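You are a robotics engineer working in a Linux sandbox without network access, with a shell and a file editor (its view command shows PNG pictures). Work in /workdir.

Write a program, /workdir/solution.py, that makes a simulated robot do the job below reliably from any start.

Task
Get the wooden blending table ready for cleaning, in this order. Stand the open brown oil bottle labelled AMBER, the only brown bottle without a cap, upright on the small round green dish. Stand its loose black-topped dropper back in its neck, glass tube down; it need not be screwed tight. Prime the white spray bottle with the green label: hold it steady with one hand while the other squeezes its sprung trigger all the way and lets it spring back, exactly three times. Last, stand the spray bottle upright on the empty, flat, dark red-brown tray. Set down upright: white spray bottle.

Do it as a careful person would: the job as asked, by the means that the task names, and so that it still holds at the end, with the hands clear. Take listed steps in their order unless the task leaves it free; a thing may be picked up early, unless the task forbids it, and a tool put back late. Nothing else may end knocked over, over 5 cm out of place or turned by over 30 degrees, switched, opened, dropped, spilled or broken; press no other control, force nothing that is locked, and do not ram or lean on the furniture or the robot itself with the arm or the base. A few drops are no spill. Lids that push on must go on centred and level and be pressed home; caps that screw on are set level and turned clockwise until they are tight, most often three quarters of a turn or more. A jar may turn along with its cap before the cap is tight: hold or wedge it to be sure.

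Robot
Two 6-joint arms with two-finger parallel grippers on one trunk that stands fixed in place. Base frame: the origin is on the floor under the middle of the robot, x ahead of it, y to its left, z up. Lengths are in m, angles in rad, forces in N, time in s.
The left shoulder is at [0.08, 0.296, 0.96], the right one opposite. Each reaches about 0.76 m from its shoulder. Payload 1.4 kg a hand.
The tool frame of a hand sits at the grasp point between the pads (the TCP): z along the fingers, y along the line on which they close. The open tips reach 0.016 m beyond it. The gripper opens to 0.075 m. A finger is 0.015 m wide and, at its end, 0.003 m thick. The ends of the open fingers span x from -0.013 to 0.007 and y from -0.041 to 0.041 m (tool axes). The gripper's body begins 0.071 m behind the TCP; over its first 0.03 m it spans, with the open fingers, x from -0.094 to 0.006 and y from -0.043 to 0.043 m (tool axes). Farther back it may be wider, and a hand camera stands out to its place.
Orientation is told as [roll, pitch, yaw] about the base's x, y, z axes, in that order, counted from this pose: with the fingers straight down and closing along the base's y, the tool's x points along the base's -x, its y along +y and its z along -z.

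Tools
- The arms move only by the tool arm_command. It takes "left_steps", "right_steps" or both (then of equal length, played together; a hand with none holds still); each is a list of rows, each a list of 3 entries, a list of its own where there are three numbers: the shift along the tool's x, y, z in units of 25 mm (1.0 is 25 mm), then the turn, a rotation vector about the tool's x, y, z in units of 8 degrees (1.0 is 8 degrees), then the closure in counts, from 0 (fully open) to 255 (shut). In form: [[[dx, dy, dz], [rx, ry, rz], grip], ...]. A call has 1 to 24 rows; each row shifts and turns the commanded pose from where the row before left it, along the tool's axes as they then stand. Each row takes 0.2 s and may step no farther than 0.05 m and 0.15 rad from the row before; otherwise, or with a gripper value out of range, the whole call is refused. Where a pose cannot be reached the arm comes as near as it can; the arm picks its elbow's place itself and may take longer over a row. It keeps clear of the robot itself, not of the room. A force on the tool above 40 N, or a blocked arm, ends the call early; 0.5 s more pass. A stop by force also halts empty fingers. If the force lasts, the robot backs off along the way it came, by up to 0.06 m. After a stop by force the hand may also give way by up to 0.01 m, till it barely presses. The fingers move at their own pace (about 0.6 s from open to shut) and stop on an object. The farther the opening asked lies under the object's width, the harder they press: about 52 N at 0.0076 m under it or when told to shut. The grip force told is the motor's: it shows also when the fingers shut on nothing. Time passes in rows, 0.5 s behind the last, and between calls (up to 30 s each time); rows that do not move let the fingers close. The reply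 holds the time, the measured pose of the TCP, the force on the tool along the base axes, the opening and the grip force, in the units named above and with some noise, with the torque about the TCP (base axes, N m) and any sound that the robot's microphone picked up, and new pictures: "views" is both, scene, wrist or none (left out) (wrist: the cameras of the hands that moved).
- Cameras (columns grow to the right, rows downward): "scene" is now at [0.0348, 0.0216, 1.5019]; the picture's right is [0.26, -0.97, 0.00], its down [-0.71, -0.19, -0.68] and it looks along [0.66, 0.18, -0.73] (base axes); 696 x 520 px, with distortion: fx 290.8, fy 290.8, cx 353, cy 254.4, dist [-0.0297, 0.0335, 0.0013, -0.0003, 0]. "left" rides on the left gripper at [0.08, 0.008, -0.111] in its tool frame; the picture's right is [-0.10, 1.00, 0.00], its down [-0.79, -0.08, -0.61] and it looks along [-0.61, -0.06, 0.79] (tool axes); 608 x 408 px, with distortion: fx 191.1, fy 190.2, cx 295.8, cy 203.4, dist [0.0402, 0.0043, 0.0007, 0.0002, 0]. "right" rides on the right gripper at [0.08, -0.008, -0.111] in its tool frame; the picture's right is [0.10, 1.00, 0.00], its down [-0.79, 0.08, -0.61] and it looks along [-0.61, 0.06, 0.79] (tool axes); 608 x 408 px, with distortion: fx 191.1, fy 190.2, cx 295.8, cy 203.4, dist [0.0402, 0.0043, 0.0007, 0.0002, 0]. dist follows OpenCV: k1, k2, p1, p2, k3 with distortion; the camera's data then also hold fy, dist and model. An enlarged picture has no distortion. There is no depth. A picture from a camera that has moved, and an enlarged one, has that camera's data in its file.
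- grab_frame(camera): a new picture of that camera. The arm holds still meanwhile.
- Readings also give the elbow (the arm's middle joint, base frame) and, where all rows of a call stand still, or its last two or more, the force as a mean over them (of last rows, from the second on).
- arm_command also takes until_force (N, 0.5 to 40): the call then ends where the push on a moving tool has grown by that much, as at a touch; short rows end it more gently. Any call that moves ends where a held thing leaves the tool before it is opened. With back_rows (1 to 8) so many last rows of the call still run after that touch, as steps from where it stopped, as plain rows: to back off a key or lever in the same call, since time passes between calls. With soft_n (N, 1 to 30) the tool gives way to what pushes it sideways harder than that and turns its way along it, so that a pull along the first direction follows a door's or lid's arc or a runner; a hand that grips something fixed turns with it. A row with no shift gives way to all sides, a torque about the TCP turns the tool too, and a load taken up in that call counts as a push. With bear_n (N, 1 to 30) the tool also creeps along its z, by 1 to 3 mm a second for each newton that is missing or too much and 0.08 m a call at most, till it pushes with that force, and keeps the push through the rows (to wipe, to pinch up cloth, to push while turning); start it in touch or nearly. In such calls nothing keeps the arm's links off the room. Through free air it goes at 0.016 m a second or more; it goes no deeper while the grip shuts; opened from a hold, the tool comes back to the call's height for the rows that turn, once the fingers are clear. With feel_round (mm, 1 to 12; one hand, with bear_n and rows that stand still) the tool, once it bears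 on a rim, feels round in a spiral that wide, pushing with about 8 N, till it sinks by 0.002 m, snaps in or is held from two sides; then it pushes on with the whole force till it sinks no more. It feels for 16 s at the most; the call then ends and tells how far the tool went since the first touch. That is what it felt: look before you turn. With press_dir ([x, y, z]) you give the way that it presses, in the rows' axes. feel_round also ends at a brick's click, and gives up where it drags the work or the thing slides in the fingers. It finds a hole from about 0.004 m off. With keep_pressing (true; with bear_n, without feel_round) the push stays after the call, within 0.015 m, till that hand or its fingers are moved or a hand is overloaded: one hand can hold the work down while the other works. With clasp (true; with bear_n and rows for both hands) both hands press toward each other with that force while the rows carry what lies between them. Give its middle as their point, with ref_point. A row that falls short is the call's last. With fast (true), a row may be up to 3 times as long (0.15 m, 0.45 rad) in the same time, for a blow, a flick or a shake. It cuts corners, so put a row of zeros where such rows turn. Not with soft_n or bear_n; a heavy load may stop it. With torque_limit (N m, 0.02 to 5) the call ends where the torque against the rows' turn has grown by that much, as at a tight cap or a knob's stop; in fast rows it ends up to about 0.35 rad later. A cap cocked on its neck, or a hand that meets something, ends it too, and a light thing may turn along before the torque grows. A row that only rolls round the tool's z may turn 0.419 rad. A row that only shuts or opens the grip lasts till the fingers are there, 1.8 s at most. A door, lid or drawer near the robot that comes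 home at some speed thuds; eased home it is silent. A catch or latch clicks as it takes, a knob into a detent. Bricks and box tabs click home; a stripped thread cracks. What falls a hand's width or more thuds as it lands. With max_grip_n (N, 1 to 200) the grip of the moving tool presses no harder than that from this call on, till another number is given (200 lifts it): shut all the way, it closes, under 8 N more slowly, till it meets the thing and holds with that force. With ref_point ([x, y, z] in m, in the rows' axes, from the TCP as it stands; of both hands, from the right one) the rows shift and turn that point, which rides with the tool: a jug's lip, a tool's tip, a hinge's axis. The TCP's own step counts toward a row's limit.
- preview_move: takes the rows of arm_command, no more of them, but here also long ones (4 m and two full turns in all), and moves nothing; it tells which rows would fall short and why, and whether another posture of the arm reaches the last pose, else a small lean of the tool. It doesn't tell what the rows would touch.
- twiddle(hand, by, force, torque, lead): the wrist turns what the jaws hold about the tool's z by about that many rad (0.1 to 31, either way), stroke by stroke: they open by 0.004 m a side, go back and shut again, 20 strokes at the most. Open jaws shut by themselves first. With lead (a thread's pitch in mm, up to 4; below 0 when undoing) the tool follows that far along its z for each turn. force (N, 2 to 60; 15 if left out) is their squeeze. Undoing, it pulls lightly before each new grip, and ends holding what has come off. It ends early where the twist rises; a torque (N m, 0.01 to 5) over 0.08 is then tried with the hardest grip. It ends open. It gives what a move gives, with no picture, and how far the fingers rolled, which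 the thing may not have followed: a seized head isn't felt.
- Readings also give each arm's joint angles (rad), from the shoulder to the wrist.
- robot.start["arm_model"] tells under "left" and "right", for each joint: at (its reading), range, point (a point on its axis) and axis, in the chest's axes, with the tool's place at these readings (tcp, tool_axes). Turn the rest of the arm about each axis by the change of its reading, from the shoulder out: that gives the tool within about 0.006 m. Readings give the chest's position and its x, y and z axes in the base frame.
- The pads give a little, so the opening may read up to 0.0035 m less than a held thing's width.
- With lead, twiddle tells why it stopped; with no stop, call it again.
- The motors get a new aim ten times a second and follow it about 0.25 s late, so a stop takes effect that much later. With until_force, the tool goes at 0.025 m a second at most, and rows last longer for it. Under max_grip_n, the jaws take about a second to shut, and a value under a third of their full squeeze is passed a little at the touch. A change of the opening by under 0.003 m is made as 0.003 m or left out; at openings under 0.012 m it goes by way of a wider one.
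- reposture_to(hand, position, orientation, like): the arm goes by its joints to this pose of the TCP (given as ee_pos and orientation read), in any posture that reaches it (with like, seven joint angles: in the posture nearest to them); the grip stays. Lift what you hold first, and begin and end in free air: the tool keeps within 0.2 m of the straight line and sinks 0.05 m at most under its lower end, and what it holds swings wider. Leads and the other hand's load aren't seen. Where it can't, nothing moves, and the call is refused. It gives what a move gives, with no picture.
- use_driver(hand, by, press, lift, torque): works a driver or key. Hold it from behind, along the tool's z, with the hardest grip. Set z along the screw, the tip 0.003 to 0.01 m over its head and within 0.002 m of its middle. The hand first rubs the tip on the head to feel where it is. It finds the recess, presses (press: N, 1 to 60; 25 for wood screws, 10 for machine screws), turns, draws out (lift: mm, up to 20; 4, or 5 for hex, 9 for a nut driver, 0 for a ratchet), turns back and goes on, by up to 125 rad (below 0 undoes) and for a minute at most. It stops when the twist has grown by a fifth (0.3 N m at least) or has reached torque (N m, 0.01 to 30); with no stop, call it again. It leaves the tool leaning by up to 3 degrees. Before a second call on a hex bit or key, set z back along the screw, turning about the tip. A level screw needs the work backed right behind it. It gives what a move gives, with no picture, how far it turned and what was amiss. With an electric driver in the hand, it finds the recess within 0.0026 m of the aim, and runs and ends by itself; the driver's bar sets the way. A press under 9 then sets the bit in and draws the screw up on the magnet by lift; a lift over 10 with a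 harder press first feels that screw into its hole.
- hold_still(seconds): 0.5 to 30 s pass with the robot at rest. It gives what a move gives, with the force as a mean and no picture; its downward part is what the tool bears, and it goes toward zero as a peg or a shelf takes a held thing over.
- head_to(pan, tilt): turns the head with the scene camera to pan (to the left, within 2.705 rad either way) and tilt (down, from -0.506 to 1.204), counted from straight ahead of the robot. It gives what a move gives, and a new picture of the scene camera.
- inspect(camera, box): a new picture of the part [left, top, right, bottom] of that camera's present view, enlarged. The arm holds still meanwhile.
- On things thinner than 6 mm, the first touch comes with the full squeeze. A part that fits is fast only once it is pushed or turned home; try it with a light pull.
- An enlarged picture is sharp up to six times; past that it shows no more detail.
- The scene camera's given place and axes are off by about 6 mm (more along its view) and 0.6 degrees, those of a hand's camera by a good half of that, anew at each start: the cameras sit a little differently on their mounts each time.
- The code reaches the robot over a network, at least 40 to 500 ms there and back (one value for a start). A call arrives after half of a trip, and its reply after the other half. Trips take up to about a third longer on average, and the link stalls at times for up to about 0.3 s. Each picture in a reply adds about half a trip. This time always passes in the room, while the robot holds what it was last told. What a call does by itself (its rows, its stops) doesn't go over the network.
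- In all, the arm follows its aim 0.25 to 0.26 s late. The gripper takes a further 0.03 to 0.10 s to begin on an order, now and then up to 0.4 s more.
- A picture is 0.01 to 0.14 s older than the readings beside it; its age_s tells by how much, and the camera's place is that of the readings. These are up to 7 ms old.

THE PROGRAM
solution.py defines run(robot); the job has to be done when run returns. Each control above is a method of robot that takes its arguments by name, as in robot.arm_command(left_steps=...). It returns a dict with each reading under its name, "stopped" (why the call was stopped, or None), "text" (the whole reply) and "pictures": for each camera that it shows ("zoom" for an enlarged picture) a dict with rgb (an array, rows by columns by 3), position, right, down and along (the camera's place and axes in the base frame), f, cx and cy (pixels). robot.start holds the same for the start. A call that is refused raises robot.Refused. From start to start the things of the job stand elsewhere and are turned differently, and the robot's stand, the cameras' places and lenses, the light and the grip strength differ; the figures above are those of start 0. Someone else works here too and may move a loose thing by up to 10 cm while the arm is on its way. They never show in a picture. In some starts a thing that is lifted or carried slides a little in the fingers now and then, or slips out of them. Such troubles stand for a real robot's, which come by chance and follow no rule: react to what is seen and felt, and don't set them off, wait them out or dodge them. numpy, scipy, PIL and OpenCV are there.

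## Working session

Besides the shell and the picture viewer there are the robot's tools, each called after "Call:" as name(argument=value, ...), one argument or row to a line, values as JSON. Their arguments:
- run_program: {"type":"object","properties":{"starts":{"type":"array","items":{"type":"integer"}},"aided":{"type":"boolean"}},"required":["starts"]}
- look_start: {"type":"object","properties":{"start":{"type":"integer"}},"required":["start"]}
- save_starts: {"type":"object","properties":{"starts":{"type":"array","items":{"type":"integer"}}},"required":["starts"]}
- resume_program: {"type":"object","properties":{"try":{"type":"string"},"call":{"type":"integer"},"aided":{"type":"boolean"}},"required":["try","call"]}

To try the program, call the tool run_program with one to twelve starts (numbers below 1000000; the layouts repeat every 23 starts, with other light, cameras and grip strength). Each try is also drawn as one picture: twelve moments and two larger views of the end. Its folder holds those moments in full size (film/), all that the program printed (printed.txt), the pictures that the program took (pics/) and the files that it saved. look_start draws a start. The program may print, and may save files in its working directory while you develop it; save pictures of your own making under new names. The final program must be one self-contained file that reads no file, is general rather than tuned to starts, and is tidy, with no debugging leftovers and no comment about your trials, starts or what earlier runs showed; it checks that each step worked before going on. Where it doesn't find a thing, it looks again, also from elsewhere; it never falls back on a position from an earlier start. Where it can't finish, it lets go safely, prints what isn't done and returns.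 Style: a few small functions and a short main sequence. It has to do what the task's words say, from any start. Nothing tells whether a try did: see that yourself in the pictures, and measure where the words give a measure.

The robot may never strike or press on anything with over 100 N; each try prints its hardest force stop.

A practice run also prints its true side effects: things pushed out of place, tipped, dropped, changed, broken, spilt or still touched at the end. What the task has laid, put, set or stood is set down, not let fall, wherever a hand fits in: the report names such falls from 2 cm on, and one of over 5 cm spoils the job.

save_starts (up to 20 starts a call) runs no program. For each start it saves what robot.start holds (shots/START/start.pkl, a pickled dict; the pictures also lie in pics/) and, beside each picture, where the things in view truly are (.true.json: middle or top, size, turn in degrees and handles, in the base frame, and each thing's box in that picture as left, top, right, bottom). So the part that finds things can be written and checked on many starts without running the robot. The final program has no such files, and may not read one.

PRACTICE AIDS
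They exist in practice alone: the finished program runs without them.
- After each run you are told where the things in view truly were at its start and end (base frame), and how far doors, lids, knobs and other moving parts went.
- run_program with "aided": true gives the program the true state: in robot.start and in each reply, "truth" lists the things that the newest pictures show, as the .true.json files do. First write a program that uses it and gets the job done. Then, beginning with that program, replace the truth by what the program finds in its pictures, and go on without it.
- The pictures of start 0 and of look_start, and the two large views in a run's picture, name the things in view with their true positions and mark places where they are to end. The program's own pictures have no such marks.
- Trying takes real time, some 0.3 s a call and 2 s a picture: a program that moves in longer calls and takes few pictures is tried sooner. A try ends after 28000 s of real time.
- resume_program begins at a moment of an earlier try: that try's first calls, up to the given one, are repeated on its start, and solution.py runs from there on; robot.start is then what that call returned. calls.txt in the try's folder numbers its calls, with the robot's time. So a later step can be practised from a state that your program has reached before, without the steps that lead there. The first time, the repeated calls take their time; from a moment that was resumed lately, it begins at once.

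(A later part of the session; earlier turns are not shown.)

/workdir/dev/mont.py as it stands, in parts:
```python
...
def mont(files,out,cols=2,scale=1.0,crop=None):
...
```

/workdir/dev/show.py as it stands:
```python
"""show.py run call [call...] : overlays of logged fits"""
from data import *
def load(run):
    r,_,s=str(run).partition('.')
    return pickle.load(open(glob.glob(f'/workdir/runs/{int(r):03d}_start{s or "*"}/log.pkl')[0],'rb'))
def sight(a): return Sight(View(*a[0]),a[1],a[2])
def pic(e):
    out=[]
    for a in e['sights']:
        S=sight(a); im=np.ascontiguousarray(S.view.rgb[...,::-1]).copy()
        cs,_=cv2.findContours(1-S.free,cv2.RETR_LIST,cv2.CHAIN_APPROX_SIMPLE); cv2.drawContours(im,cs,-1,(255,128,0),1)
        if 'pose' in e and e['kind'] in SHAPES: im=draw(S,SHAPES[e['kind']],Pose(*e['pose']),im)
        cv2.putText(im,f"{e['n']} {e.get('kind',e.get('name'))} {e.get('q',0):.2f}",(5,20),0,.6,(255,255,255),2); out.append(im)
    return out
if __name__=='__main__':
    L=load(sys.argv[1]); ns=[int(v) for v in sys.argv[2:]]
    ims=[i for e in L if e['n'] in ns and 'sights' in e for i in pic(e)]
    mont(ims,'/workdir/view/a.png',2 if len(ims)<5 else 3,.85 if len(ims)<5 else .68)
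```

Call:
run_program(
  starts=[173,473,773,1073,1373,1673,1973,2273,2573,2873,3173,3473],
)

```text
start 173: the program ran to its end; ended at 278 s after 260 calls; force stops 0; side effects: none; picture: runs/039_start173/film.png
truly, at the start (base frame, m): dropper bottle middle [0.707, 0.025, 0.977], turned 87.0 degrees; card dish middle [0.426, 0.075, 0.935], turned 79.0 degrees; dropper cap middle [0.57, 0.2, 0.985], turned -90.0 degrees; trigger bottle of glass cleaner middle [0.483, -0.069, 1.065], turned -105.0 degrees; spray bottle trigger middle [0.492, -0.033, 1.155], turned to -0.0 degrees (shut 0.0, open 20.0); card tray middle [0.529, -0.234, 0.936], turned -84.0 degrees; dropper bottle middle [0.677, 0.401, 0.977], turned -126.0 degrees; dropper cap middle [0.677, 0.401, 1.004], turned -126.0 degrees; dropper bottle middle [0.681, 0.455, 0.977], turned 167.0 degrees; dropper bottle middle [0.718, 0.259, 0.977], turned 72.0 degrees; dropper cap middle [0.681, 0.455, 1.004], turned 167.0 degrees; dropper bottle middle [0.718, 0.206, 0.977], turned -133.0 degrees; dropper cap middle [0.718, 0.259, 1.004], turned 72.0 degrees; dropper bottle middle [0.712, 0.157, 0.977], turned -43.0 degrees; dropper cap middle [0.718, 0.206, 1.004], turned -133.0 degrees; blotter stand middle [0.74, -0.35, 0.95], turned -90.0 degrees
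truly, at the end (base frame, m): dropper bottle middle [0.423, 0.073, 0.981], turned 85.0 degrees; card dish middle [0.426, 0.075, 0.935], turned 79.0 degrees; dropper cap middle [0.423, 0.073, 1.01], turned -136.0 degrees; trigger bottle of glass cleaner middle [0.529, -0.235, 1.071], turned -83.0 degrees; spray bottle trigger middle [0.524, -0.199, 1.161], turned to -0.0 degrees (shut 0.0, open 20.0); card tray middle [0.529, -0.234, 0.936], turned -84.0 degrees
truly, parts that move: spray bottle trigger turns from 0 (shut) to 20 (open) degrees: -0 at the start, -0 to 20 on the way, -0 at the end
Done.

start 473: the program ran to its end; ended at 384 s after 351 calls; force stops 0; side effects: none; picture: runs/039_start473/film.png
truly, at the start (base frame, m): dropper bottle middle [0.641, 0.285, 0.977], turned -26.0 degrees; card dish middle [0.481, 0.383, 0.935], turned -32.0 degrees; trigger bottle of glass cleaner middle [0.33, 0.244, 1.065], turned 44.0 degrees; spray bottle trigger middle [0.304, 0.219, 1.155], turned to -0.0 degrees (shut 0.0, open 20.0); card tray middle [0.505, 0.034, 0.936], turned 112.0 degrees; dropper cap middle [0.612, 0.457, 1.004], turned -43.0 degrees; dropper bottle middle [0.612, 0.457, 0.977], turned -43.0 degrees; dropper cap middle [0.618, 0.506, 1.004], turned -133.0 degrees; dropper bottle middle [0.618, 0.506, 0.977], turned -133.0 degrees; dropper cap middle [0.618, 0.559, 1.004], turned 72.0 degrees; dropper bottle middle [0.618, 0.559, 0.977], turned 72.0 degrees; dropper bottle middle [0.716, 0.4, 0.994], turned 146.0 degrees; dropper bottle middle [0.716, 0.349, 0.994], turned -145.0 degrees; dropper bottle middle [0.713, 0.457, 0.994], turned 170.0 degrees; dropper cap middle [0.577, 0.701, 1.004],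 turned -126.0 degrees; dropper bottle middle [0.577, 0.701, 0.977], turned -126.0 degrees
truly, at the end (base frame, m): dropper bottle middle [0.485, 0.389, 0.981], turned -42.0 degrees; card dish middle [0.481, 0.383, 0.935], turned -32.0 degrees; dropper cap middle [0.485, 0.389, 1.01], turned -130.0 degrees; trigger bottle of glass cleaner middle [0.504, 0.031, 1.071], turned 104.0 degrees; spray bottle trigger middle [0.513, -0.004, 1.161], turned to -0.0 degrees (shut 0.0, open 20.0); card tray middle [0.505, 0.034, 0.936], turned 112.0 degrees; dropper cap middle [0.612, 0.457, 1.004], turned -43.0 degrees; dropper cap middle [0.618, 0.506, 1.004], turned -133.0 degrees; dropper bottle middle [0.612, 0.457, 0.977], turned -43.0 degrees; dropper cap middle [0.618, 0.559, 1.004], turned 72.0 degrees; dropper bottle middle [0.618, 0.506, 0.977], turned -133.0 degrees; dropper bottle middle [0.618, 0.559, 0.977], turned 72.0 degrees
truly, parts that move: spray bottle trigger turns from 0 (shut) to 20 (open) degrees: -0 at the start, -0 to 20 on the way, -0 at the end
Done.

start 773: the program ran to its end; ended at 288 s after 310 calls; force stops 0; side effects: none; picture: runs/039_start773/film.png
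truly, at the start (base frame, m): dropper bottle middle [0.679, 0.155, 0.977], turned 9.0 degrees; card dish middle [0.5, 0.196, 0.935], turned -73.0 degrees; dropper cap middle [0.57, 0.3, 0.985], turned -90.0 degrees; trigger bottle of glass cleaner middle [0.522, 0.052, 1.065], turned -63.0 degrees; spray bottle trigger middle [0.505, 0.085, 1.155], turned to -0.0 degrees (shut 0.0, open 20.0); card tray middle [0.468, -0.155, 0.936], turned -30.0 degrees; dropper bottle middle [0.712, 0.257, 0.977], turned -43.0 degrees; dropper bottle middle [0.718, 0.306, 0.977], turned -133.0 degrees; dropper bottle middle [0.718, 0.359, 0.977], turned 72.0 degrees; dropper cap middle [0.712, 0.257, 1.004], turned -43.0 degrees; dropper bottle middle [0.677, 0.501, 0.977], turned -126.0 degrees; dropper cap middle [0.718, 0.306, 1.004], turned -133.0 degrees; dropper cap middle [0.718, 0.359, 1.004], turned 72.0 degrees; blotter stand middle [0.74, -0.25, 0.95], turned -90.0 degrees; dropper cap middle [0.677, 0.501, 1.004], turned -126.0 degrees
truly, at the end (base frame, m): dropper bottle middle [0.512, 0.199, 0.983], turned 41.0 degrees; card dish middle [0.5, 0.196, 0.935], turned -73.0 degrees; dropper cap middle [0.507, 0.198, 1.012], turned -10.0 degrees; trigger bottle of glass cleaner middle [0.464, -0.157, 1.071], turned -29.0 degrees; spray bottle trigger middle [0.432, -0.14, 1.161], turned to -0.0 degrees (shut 0.0, open 20.0); card tray middle [0.468, -0.155, 0.936], turned -30.0 degrees
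truly, parts that move: spray bottle trigger turns from 0 (shut) to 20 (open) degrees: -0 at the start, -0 to 20 on the way, -0 at the end
Done.

start 1073: the program ran to its end; ended at 322 s after 327 calls; force stops 0; side effects: none; picture: runs/039_start1073/film.png
truly, at the start (base frame, m): dropper bottle middle [0.607, 0.165, 0.977], turned 3.0 degrees; card dish middle [0.428, 0.142, 0.935], turned -5.0 degrees; dropper cap middle [0.57, 0.3, 0.985], turned -90.0 degrees; trigger bottle of glass cleaner middle [0.467, 0.032, 1.065], turned -170.0 degrees; card tray middle [0.534, -0.218, 0.936], turned -158.0 degrees; dropper bottle middle [0.712, 0.257, 0.977], turned -43.0 degrees; dropper bottle middle [0.718, 0.306, 0.977], turned -133.0 degrees; dropper cap middle [0.712, 0.257, 1.004], turned -43.0 degrees; dropper bottle middle [0.718, 0.359, 0.977], turned 72.0 degrees; blotter stand middle [0.74, -0.25, 0.95], turned -90.0 degrees; dropper cap middle [0.718, 0.306, 1.004], turned -133.0 degrees
truly, at the end (base frame, m): dropper bottle middle [0.431, 0.142, 0.981], turned -21.0 degrees; card dish middle [0.428, 0.142, 0.935], turned -5.0 degrees; dropper cap middle [0.431, 0.142, 1.01], turned -176.0 degrees; trigger bottle of glass cleaner middle [0.534, -0.216, 1.071], turned -159.0 degrees; spray bottle trigger middle [0.569, -0.203, 1.161], turned to -0.0 degrees (shut 0.0, open 20.0); card tray middle [0.534, -0.218, 0.936], turned -158.0 degrees
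truly, parts that move: spray bottle trigger turns from 0 (shut) to 20 (open) degrees: -0 at the start, -0 to 20 on the way, -0 at the end
Done.

start 1373: the program ran to its end; ended at 343 s after 322 calls; force stops 0; side effects: none; picture: runs/039_start1373/film.png
truly, at the start (base frame, m): dropper bottle middle [0.623, 0.106, 0.977], turned 15.0 degrees; card dish middle [0.464, 0.067, 0.935], turned -125.0 degrees; dropper cap middle [0.57, 0.2, 0.985], turned -90.0 degrees; trigger bottle of glass cleaner middle [0.544, -0.059, 1.065], turned -167.0 degrees; spray bottle trigger middle [0.58, -0.051, 1.155], turned to -0.0 degrees (shut 0.0, open 20.0); card tray middle [0.467, -0.224, 0.936], turned -5.0 degrees; dropper bottle middle [0.677, 0.401, 0.977], turned -126.0 degrees; dropper cap middle [0.677, 0.401, 1.004], turned -126.0 degrees; dropper bottle middle [0.681, 0.455, 0.977], turned 167.0 degrees; dropper bottle middle [0.718, 0.259, 0.977], turned 72.0 degrees; dropper cap middle [0.681, 0.455, 1.004], turned 167.0 degrees; dropper bottle middle [0.718, 0.206, 0.977], turned -133.0 degrees; dropper cap middle [0.718, 0.259, 1.004], turned 72.0 degrees; dropper bottle middle [0.712, 0.157, 0.977], turned -43.0 degrees; dropper cap middle [0.718, 0.206, 1.004], turned -133.0 degrees
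truly, at the end (base frame, m): dropper bottle middle [0.468, 0.068, 0.981], turned -41.0 degrees; card dish middle [0.464, 0.067, 0.935], turned -126.0 degrees; dropper cap middle [0.468, 0.068, 1.01], turned -142.0 degrees; trigger bottle of glass cleaner middle [0.468, -0.226, 1.071], turned 175.0 degrees; spray bottle trigger middle [0.504, -0.229, 1.161], turned to -0.0 degrees (shut 0.0, open 20.0); card tray middle [0.467, -0.224, 0.936], turned -5.0 degrees
truly, parts that move: spray bottle trigger turns from 0 (shut) to 20 (open) degrees: -0 at the start, -0 to 20 on the way, -0 at the end
Done.

start 1673: the program ran to its end; ended at 859 s after 925 calls; force stops 0; side effects: oil amber/cap on the floor; picture: runs/039_start1673/film.png
truly, at the start (base frame, m): dropper bottle middle [0.651, -0.124, 0.977], turned -169.0 degrees; card dish middle [0.434, -0.123, 0.935], turned -30.0 degrees; dropper cap middle [0.57, 0.1, 0.985], turned -90.0 degrees; trigger bottle of glass cleaner middle [0.559, -0.191, 1.065], turned 77.0 degrees; spray bottle trigger middle [0.551, -0.227, 1.155], turned to -0.0 degrees (shut 0.0, open 20.0); card tray middle [0.542, -0.374, 0.936], turned 129.0 degrees; dropper bottle middle [0.677, 0.301, 0.977], turned -126.0 degrees; dropper bottle middle [0.681, 0.355, 0.977], turned 167.0 degrees; dropper cap middle [0.677, 0.301, 1.004], turned -126.0 degrees; dropper cap middle [0.681, 0.355, 1.004], turned 167.0 degrees; dropper bottle middle [0.725, 0.395, 0.977], turned -73.0 degrees; dropper bottle middle [0.718, 0.159, 0.977], turned 72.0 degrees; dropper cap middle [0.725, 0.395, 1.004], turned -73.0 degrees
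truly, at the end (base frame, m): dropper bottle middle [0.435, -0.124, 0.981], turned -160.0 degrees; card dish middle [0.434, -0.123, 0.935], turned -30.0 degrees; dropper cap middle [0.402, 0.033, 0.015], turned -109.0 degrees; trigger bottle of glass cleaner middle [0.606, -0.177, 1.065], turned 132.0 degrees; spray bottle trigger middle [0.63, -0.204, 1.155], turned to -0.0 degrees (shut 0.0, open 20.0); card tray middle [0.542, -0.374, 0.936], turned 129.0 degrees
truly, parts that move: spray bottle trigger turns from 0 (shut) to 20 (open) degrees: -0 at the start, -0 to -0 on the way, -0 at the end
the tube missed the neck
the tube missed the neck
the tube missed the neck
the tube missed the neck
the tube missed the neck
the tube missed the neck
the tube missed the neck
the tube missed the neck
the tube missed the neck
the tube missed the neck
the tube missed the neck
the tube missed the neck
there is no way to reach and carry the thing
there is no way to reach and carry the thing
there is no way to reach and carry the thing
there is no way to reach and carry the thing
there is no way to reach and carry the thing
there is no way to reach and carry the thing
there is no way to reach and carry the thing
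Not done: stand the dropper in the neck; prime the spray bottle; stand the spray bottle on the tray

start 1973: the program ran to its end; ended at 312 s after 321 calls; force stops 0; side effects: none; picture: runs/039_start1973/film.png
truly, at the start (base frame, m): dropper bottle middle [0.662, 0.207, 0.977], turned 51.0 degrees; card dish middle [0.443, 0.225, 0.935], turned 56.0 degrees; dropper cap middle [0.52, 0.35, 0.985], turned -90.0 degrees; trigger bottle of glass cleaner middle [0.502, 0.099, 1.065], turned -169.0 degrees; card tray middle [0.447, -0.078, 0.936], turned -121.0 degrees; dropper cap middle [0.662, 0.307, 1.004], turned -43.0 degrees; dropper bottle middle [0.662, 0.307, 0.977], turned -43.0 degrees; dropper cap middle [0.668, 0.356, 1.004], turned -133.0 degrees; dropper bottle middle [0.668, 0.356, 0.977], turned -133.0 degrees; dropper cap middle [0.668, 0.409, 1.004], turned 72.0 degrees; dropper bottle middle [0.668, 0.409, 0.977], turned 72.0 degrees; dropper cap middle [0.627, 0.551, 1.004], turned -126.0 degrees; dropper bottle middle [0.627, 0.551, 0.977], turned -126.0 degrees; dropper cap middle [0.723, 0.448, 1.004], turned 142.0 degrees; dropper bottle middle [0.723, 0.448, 0.977], turned 142.0 degrees; dropper cap middle [0.631, 0.605, 1.004], turned 167.0 degrees
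truly, at the end (base frame, m): dropper bottle middle [0.444, 0.222, 0.981], turned 45.0 degrees; card dish middle [0.443, 0.225, 0.935], turned 56.0 degrees; dropper cap middle [0.444, 0.222, 1.01], turned -141.0 degrees; trigger bottle of glass cleaner middle [0.449, -0.074, 1.071], turned -120.0 degrees; spray bottle trigger middle [0.467, -0.042, 1.161], turned to -0.0 degrees (shut 0.0, open 20.0); card tray middle [0.447, -0.078, 0.936], turned -121.0 degrees; dropper cap middle [0.627, 0.551, 1.004], turned -126.0 degrees
truly, parts that move: spray bottle trigger turns from 0 (shut) to 20 (open) degrees: -0 at the start, -0 to 20 on the way, -0 at the end
Done.

start 2273: the program ran to its end; ended at 335 s after 296 calls; force stops 0; side effects: none; picture: runs/039_start2273/film.png
truly, at the start (base frame, m): dropper bottle middle [0.698, 0.139, 0.977], turned -122.0 degrees; card dish middle [0.584, 0.16, 0.935], turned -59.0 degrees; dropper cap middle [0.57, 0.3, 0.985], turned -90.0 degrees; trigger bottle of glass cleaner middle [0.438, -0.004, 1.065], turned 149.0 degrees; spray bottle trigger middle [0.47, -0.023, 1.155], turned to -0.0 degrees (shut 0.0, open 20.0); card tray middle [0.561, -0.224, 0.936], turned 135.0 degrees; dropper bottle middle [0.712, 0.257, 0.977], turned -43.0 degrees; dropper bottle middle [0.718, 0.306, 0.977], turned -133.0 degrees; dropper bottle middle [0.718, 0.359, 0.977], turned 72.0 degrees; dropper bottle middle [0.677, 0.501, 0.977], turned -126.0 degrees; dropper cap middle [0.712, 0.257, 1.004], turned -43.0 degrees; dropper cap middle [0.718, 0.306, 1.004], turned -133.0 degrees; dropper cap middle [0.718, 0.359, 1.004], turned 72.0 degrees; blotter stand middle [0.74, -0.25, 0.95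], turned -90.0 degrees; dropper cap middle [0.677, 0.501, 1.004], turned -126.0 degrees
truly, at the end (base frame, m): dropper bottle middle [0.587, 0.167, 0.981], turned -120.0 degrees; card dish middle [0.584, 0.16, 0.935], turned -59.0 degrees; dropper cap middle [0.587, 0.167, 1.01], turned -124.0 degrees; trigger bottle of glass cleaner middle [0.554, -0.224, 1.071], turned 133.0 degrees; spray bottle trigger middle [0.579, -0.251, 1.161], turned to -0.0 degrees (shut 0.0, open 20.0); card tray middle [0.561, -0.224, 0.936], turned 135.0 degrees
truly, parts that move: spray bottle trigger turns from 0 (shut) to 20 (open) degrees: -0 at the start, -0 to 20 on the way, -0 at the end
the tube missed the neck
Done.

start 2573: the program ran to its end; ended at 310 s after 285 calls; force stops 0; side effects: none; picture: runs/039_start2573/film.png
truly, at the start (base frame, m): dropper bottle middle [0.664, 0.05, 0.977], turned 103.0 degrees; card dish middle [0.496, 0.067, 0.935], turned -121.0 degrees; dropper cap middle [0.52, 0.25, 0.985], turned -90.0 degrees; trigger bottle of glass cleaner middle [0.542, -0.069, 1.065], turned 66.0 degrees; spray bottle trigger middle [0.527, -0.103, 1.155], turned to -0.0 degrees (shut 0.0, open 20.0); card tray middle [0.403, -0.141, 0.936], turned -99.0 degrees; dropper cap middle [0.627, 0.451, 1.004], turned -126.0 degrees; dropper bottle middle [0.627, 0.451, 0.977], turned -126.0 degrees; dropper cap middle [0.668, 0.309, 1.004], turned 72.0 degrees; dropper cap middle [0.668, 0.256, 1.004], turned -133.0 degrees; dropper bottle middle [0.668, 0.309, 0.977], turned 72.0 degrees; dropper cap middle [0.662, 0.207, 1.004], turned -43.0 degrees; dropper bottle middle [0.668, 0.256, 0.977], turned -133.0 degrees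; dropper bottle middle [0.662, 0.207, 0.977], turned -43.0 degrees; dropper cap middle [0.631, 0.505, 1.004], turned 167.0 degrees; dropper bottle middle [0.631, 0.505, 0.977], turned 167.0 degrees
truly, at the end (base frame, m): dropper bottle middle [0.496, 0.066, 0.981], turned 92.0 degrees; card dish middle [0.496, 0.067, 0.935], turned -121.0 degrees; dropper cap middle [0.496, 0.066, 1.01], turned -143.0 degrees; trigger bottle of glass cleaner middle [0.403, -0.141, 1.071], turned 78.0 degrees; spray bottle trigger middle [0.395, -0.177, 1.161], turned to -0.0 degrees (shut 0.0, open 20.0); card tray middle [0.403, -0.141, 0.936], turned -99.0 degrees; dropper cap middle [0.627, 0.451, 1.004], turned -126.0 degrees; dropper cap middle [0.631, 0.505, 1.004], turned 167.0 degrees; dropper bottle middle [0.627, 0.451, 0.977], turned -126.0 degrees; dropper bottle middle [0.631, 0.505, 0.977], turned 167.0 degrees
truly, parts that move: spray bottle trigger turns from 0 (shut) to 20 (open) degrees: -0 at the start, -0 to 20 on the way, -0 at the end
the left arm was stopped: stopped in row 1 (left hand): the held thing left the tool; the commanded pose is now the measured one
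Done.

start 2873: the program ran to its end; ended at 349 s after 340 calls; force stops 0; side effects: none; picture: runs/039_start2873/film.png
truly, at the start (base frame, m): dropper bottle middle [0.706, 0.112, 0.977], turned 135.0 degrees; card dish middle [0.394, 0.253, 0.935], turned -67.0 degrees; dropper cap middle [0.52, 0.35, 0.985], turned -90.0 degrees; trigger bottle of glass cleaner middle [0.548, 0.181, 1.065], turned 160.0 degrees; spray bottle trigger middle [0.583, 0.168, 1.155], turned to -0.0 degrees (shut 0.0, open 20.0); card tray middle [0.558, -0.221, 0.936], turned -111.0 degrees; dropper cap middle [0.662, 0.307, 1.004], turned -43.0 degrees; dropper bottle middle [0.662, 0.307, 0.977], turned -43.0 degrees; dropper cap middle [0.668, 0.356, 1.004], turned -133.0 degrees; dropper bottle middle [0.668, 0.356, 0.977], turned -133.0 degrees; dropper cap middle [0.668, 0.409, 1.004], turned 72.0 degrees; dropper bottle middle [0.668, 0.409, 0.977], turned 72.0 degrees; dropper cap middle [0.627, 0.551, 1.004], turned -126.0 degrees; dropper bottle middle [0.627, 0.551, 0.977], turned -126.0 degrees; dropper cap middle [0.723, 0.448, 1.004], turned 142.0 degrees; dropper bottle middle [0.723, 0.448, 0.977], turned 142.0 degrees
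truly, at the end (base frame, m): dropper bottle middle [0.399, 0.252, 0.981], turned 137.0 degrees; card dish middle [0.394, 0.253, 0.935], turned -67.0 degrees; dropper cap middle [0.399, 0.252, 1.01], turned -116.0 degrees; trigger bottle of glass cleaner middle [0.54, -0.213, 1.071], turned 62.0 degrees; spray bottle trigger middle [0.523, -0.245, 1.161], turned to -0.0 degrees (shut 0.0, open 20.0); card tray middle [0.558, -0.221, 0.936], turned -111.0 degrees
truly, parts that move: spray bottle trigger turns from 0 (shut) to 20 (open) degrees: -0 at the start, -0 to 20 on the way, -0 at the end; balance power switch turns from -10 (shut) to 10 (open) degrees: -10 at the start, -10 to -10 on the way, -10 at the end
Done.

start 3173: the program ran to its end; ended at 359 s after 339 calls; force stops 0; side effects: none; picture: runs/039_start3173/film.png
truly, at the start (base frame, m): dropper bottle middle [0.697, 0.024, 0.977], turned 124.0 degrees; card dish middle [0.428, 0.092, 0.935], turned 83.0 degrees; dropper cap middle [0.57, 0.2, 0.985], turned -90.0 degrees; trigger bottle of glass cleaner middle [0.557, -0.021, 1.065], turned -171.0 degrees; card tray middle [0.477, -0.292, 0.936], turned -174.0 degrees; dropper bottle middle [0.677, 0.401, 0.977], turned -126.0 degrees; dropper cap middle [0.677, 0.401, 1.004], turned -126.0 degrees; dropper bottle middle [0.681, 0.455, 0.977], turned 167.0 degrees; dropper bottle middle [0.718, 0.259, 0.977], turned 72.0 degrees; dropper cap middle [0.681, 0.455, 1.004], turned 167.0 degrees; dropper bottle middle [0.718, 0.206, 0.977], turned -133.0 degrees; dropper cap middle [0.718, 0.259, 1.004], turned 72.0 degrees; dropper bottle middle [0.712, 0.157, 0.977], turned -43.0 degrees; dropper cap middle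 [0.718, 0.206, 1.004], turned -133.0 degrees
truly, at the end (base frame, m): dropper bottle middle [0.432, 0.091, 0.981], turned 134.0 degrees; card dish middle [0.428, 0.092, 0.935], turned 83.0 degrees; dropper cap middle [0.432, 0.091, 1.01], turned -160.0 degrees; trigger bottle of glass cleaner middle [0.479, -0.292, 1.071], turned -174.0 degrees; spray bottle trigger middle [0.516, -0.288, 1.161], turned to -0.0 degrees (shut 0.0, open 20.0); card tray middle [0.477, -0.292, 0.936], turned -174.0 degrees
truly, parts that move: spray bottle trigger turns from 0 (shut) to 20 (open) degrees: -0 at the start, -0 to 20 on the way, -0 at the end
Done.

start 3473: the program ran to its end; ended at 343 s after 335 calls; force stops 0; side effects: none; picture: runs/039_start3473/film.png
truly, at the start (base frame, m): dropper bottle middle [0.741, 0.193, 0.977], turned -72.0 degrees; card dish middle [0.442, 0.272, 0.935], turned -78.0 degrees; dropper cap middle [0.57, 0.4, 0.985], turned -90.0 degrees; trigger bottle of glass cleaner middle [0.501, 0.116, 1.065], turned -165.0 degrees; card tray middle [0.483, -0.057, 0.936], turned 99.0 degrees; dropper bottle middle [0.712, 0.357, 0.977], turned -43.0 degrees
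truly, at the end (base frame, m): dropper bottle middle [0.451, 0.271, 0.981], turned -70.0 degrees; card dish middle [0.442, 0.272, 0.935], turned -78.0 degrees; dropper cap middle [0.451, 0.271, 1.01], turned -112.0 degrees; trigger bottle of glass cleaner middle [0.474, -0.054, 1.071], turned -85.0 degrees; spray bottle trigger middle [0.47, -0.018, 1.161], turned to -0.0 degrees (shut 0.0, open 20.0); card tray middle [0.483, -0.057, 0.936], turned 99.0 degrees
truly, parts that move: spray bottle trigger turns from 0 (shut) to 20 (open) degrees: -0 at the start, -0 to 20 on the way, -0 at the end
Done.
```

```bash
cd /workdir; grep -n -E "PLAN|SETBACK|shut|lower|COLLAR|locate bottle|locate dish" runs/039_start773/log.txt | sed 's/-true.*lean/lean/; s/true \[.*//' | cut -c1-110 | sed -n 8,52p; ls runs/039_start773/film; cd dev; python - <<'E'
from show import *
ims=[]
for r,k in (('39.773','bottle'),('39.773','dropper'),('39.2873','spray'),('39.2873','tray')):
    e=[e for e in load(r) if e['what']=='locate' and e['kind']==k][-1]; ims+=pic(e); print(r,k,e['pose'][0],e['q'])
mont(ims,'/workdir/view/a.png',2,.8)
E
```

```text
36:#31 t27   locate bottle q0.45 -guess [-5.8  1.9  3.9] lean 0.0/0
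37:#34 t32 shut left 0.0426 16.7 shift [-13.    2.   -1.6] turn [ 1.5 -4.6 -1. ]
41:#51 t45   locate dish q0.94 -guess [ 0.2 -0.  -0. ] lean 0.0/0
42:#53 t45   locate dish q0.93 -guess [ 6.5 -1.  -5.7] lean 0.0/0
46:#60 t49   locate dish q0.83 -guess [ 1.2  0.3 -0.3] lean 0.0/0
49:#61 t49 lower from [ 0.2 -0.2 16.7]
50:#63 t51 lowered to [0.  1.8 0. ]
53:#71 t60   locate bottle q0.72 -guess [7.  1.8 0. ] lean 0.0/0
54:#72 t60   locate dish q0.98 -guess [3.9 0.9 0. ] lean 0.0/0
57:#73 t60 PLAN dropper -> bottle left z0.076 p35 h-0->-20 [0.572 0.299] [0.506 0.198]
62:#87 t76 shut left 0.027 16.6 shift [-18.3   2.8   3.8] turn [ 1.5 -5.1 -0.5]
65:#97 t84   locate bottle q0.72 -guess [0.1 0.  0. ] lean 0.0/0
66:#103 t88   locate bottle q0.81 -guess [-5.5  0.2  3.4] lean 0.0/0
72:#109 t90   locate bottle q0.77 -guess [-5.2 -0.4 -3.3] lean 0.0/0
87:#124 t101   locate bottle q0.53 -guess [6.4 0.1 3. ] lean 0.0/0
89:#125 t101 COLLAR False 
90:#141 t115   locate bottle q0.36 -guess [3.2 2.9 2.1] lean 0.0/0
92:#142 t115 COLLAR True 
95:#149 t123   locate bottle q0.45 -guess [15.6  4.5  0. ] lean 0.0/0
96:#150 t123   locate dish q0.97 -guess [-0.  -0.3 -0. ] lean 0.0/0
99:#151 t123 PLAN spray -> None right z0.187 p0 h46->60 [0.524 0.053] [0.46 0.03]
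104:#165 t140 shut right 0.0312 41.0 shift [ 9.3  0.2 -1.3] turn [-0.5  2.8 -2. ]
125:#196 t163 lower from [ 0.4 -0.1 18. ]
126:#199 t170 lowered to [-5.5  1.3  0. ]
129:#207 t180   locate bottle q0.43 -guess [1.4 0.8 0. ] lean 0.0/0
130:#208 t180   locate dish q0.98 -guess [1.2 0.8 0. ] lean 0.0/0
137:#221 t193 shut left 0.0566 41.6 shift [-20.6   7.4   1.1] turn [ 0.8 -4.9  0.8]
143:#235 t208 shut right 0.0521 58.9 shift [ 9.3 -0.2 -3.7] turn [-0.2  2.6 -1.7]
145:#237 t211 shut right 0.0521 58.7 shift [ 9.3 -0.2 -3.7] turn [-0.2  2.6 -1.7]
147:#239 t213 shut right 0.0521 58.4 shift [ 9.3 -0.2 -3.7] turn [-0.2  2.6 -1.7]
150:#250 t230   locate bottle q0.44 -guess [-1.1 -1.9  0. ] lean 0.0/0
151:#251 t230   locate dish q0.98 -guess [-1.1 -1.9 -0. ] lean 0.0/0
154:#252 t230 PLAN spray -> tray left z0.065 p20 h322->330 [0.462 0.033] [ 0.471 -0.15 ]
159:#264 t244 shut left 0.0562 41.3 shift [-22.1   5.9   0.2] turn [ 0.9 -5.1  0.4]
187:#294 t267 lower from [-1.2 -2.  15.8]
188:#297 t273 lowered to [-0.7  0.9  0. ]
196:#308 t288   locate bottle q0.43 -guess [1.7 1.3 0. ] lean 0.0/0
197:#309 t288   locate dish q0.98 -guess [1.7 1.3 0. ] lean 0.0/0
00_0s.png
01_20s.png
02_38s.png
03_60s.png
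04_76s.png
05_99s.png
06_116s.png
07_145s.png
08_171s.png
09_212s.png
10_243s.png
11_288s.png
39.773 bottle [0.523 0.202 0.934] 0.4275997604685601
39.773 dropper [0.51  0.2   0.954] 0.42073398759731884
39.2873 spray [ 0.551 -0.212  0.934] 0.6423767011770061
39.2873 tray [ 0.566 -0.221  0.93 ] 0.6336663659413656
```

View /workdir/view/a.png

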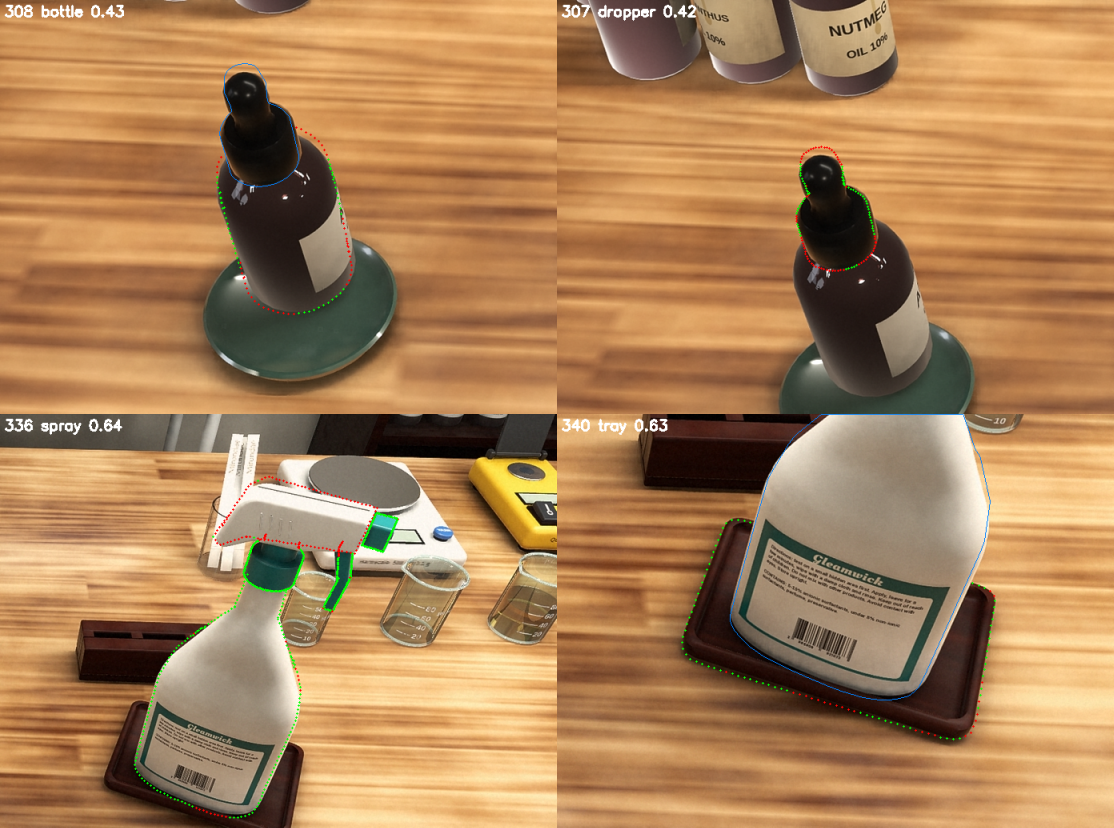

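```bash
cd /workdir && ls runs | tail -20 && wc -l src/*
```

```text
038_start351536
038_start433670
038_start515804
038_start597938
038_start680072
038_start762206
038_start844340
038_start926474
039_start1073
039_start1373
039_start1673
039_start173
039_start1973
039_start2273
039_start2573
039_start2873
039_start3173
039_start3473
039_start473
039_start773
   78 src/10_head.py
  103 src/20_view.py
   59 src/30_shapes.py
  136 src/40_fit.py
   79 src/45_find.py
  150 src/50_arm.py
  186 src/60_plan.py
  174 src/65_bench.py
  272 src/70_moves.py
  321 src/80_main.py
 1558 total
```

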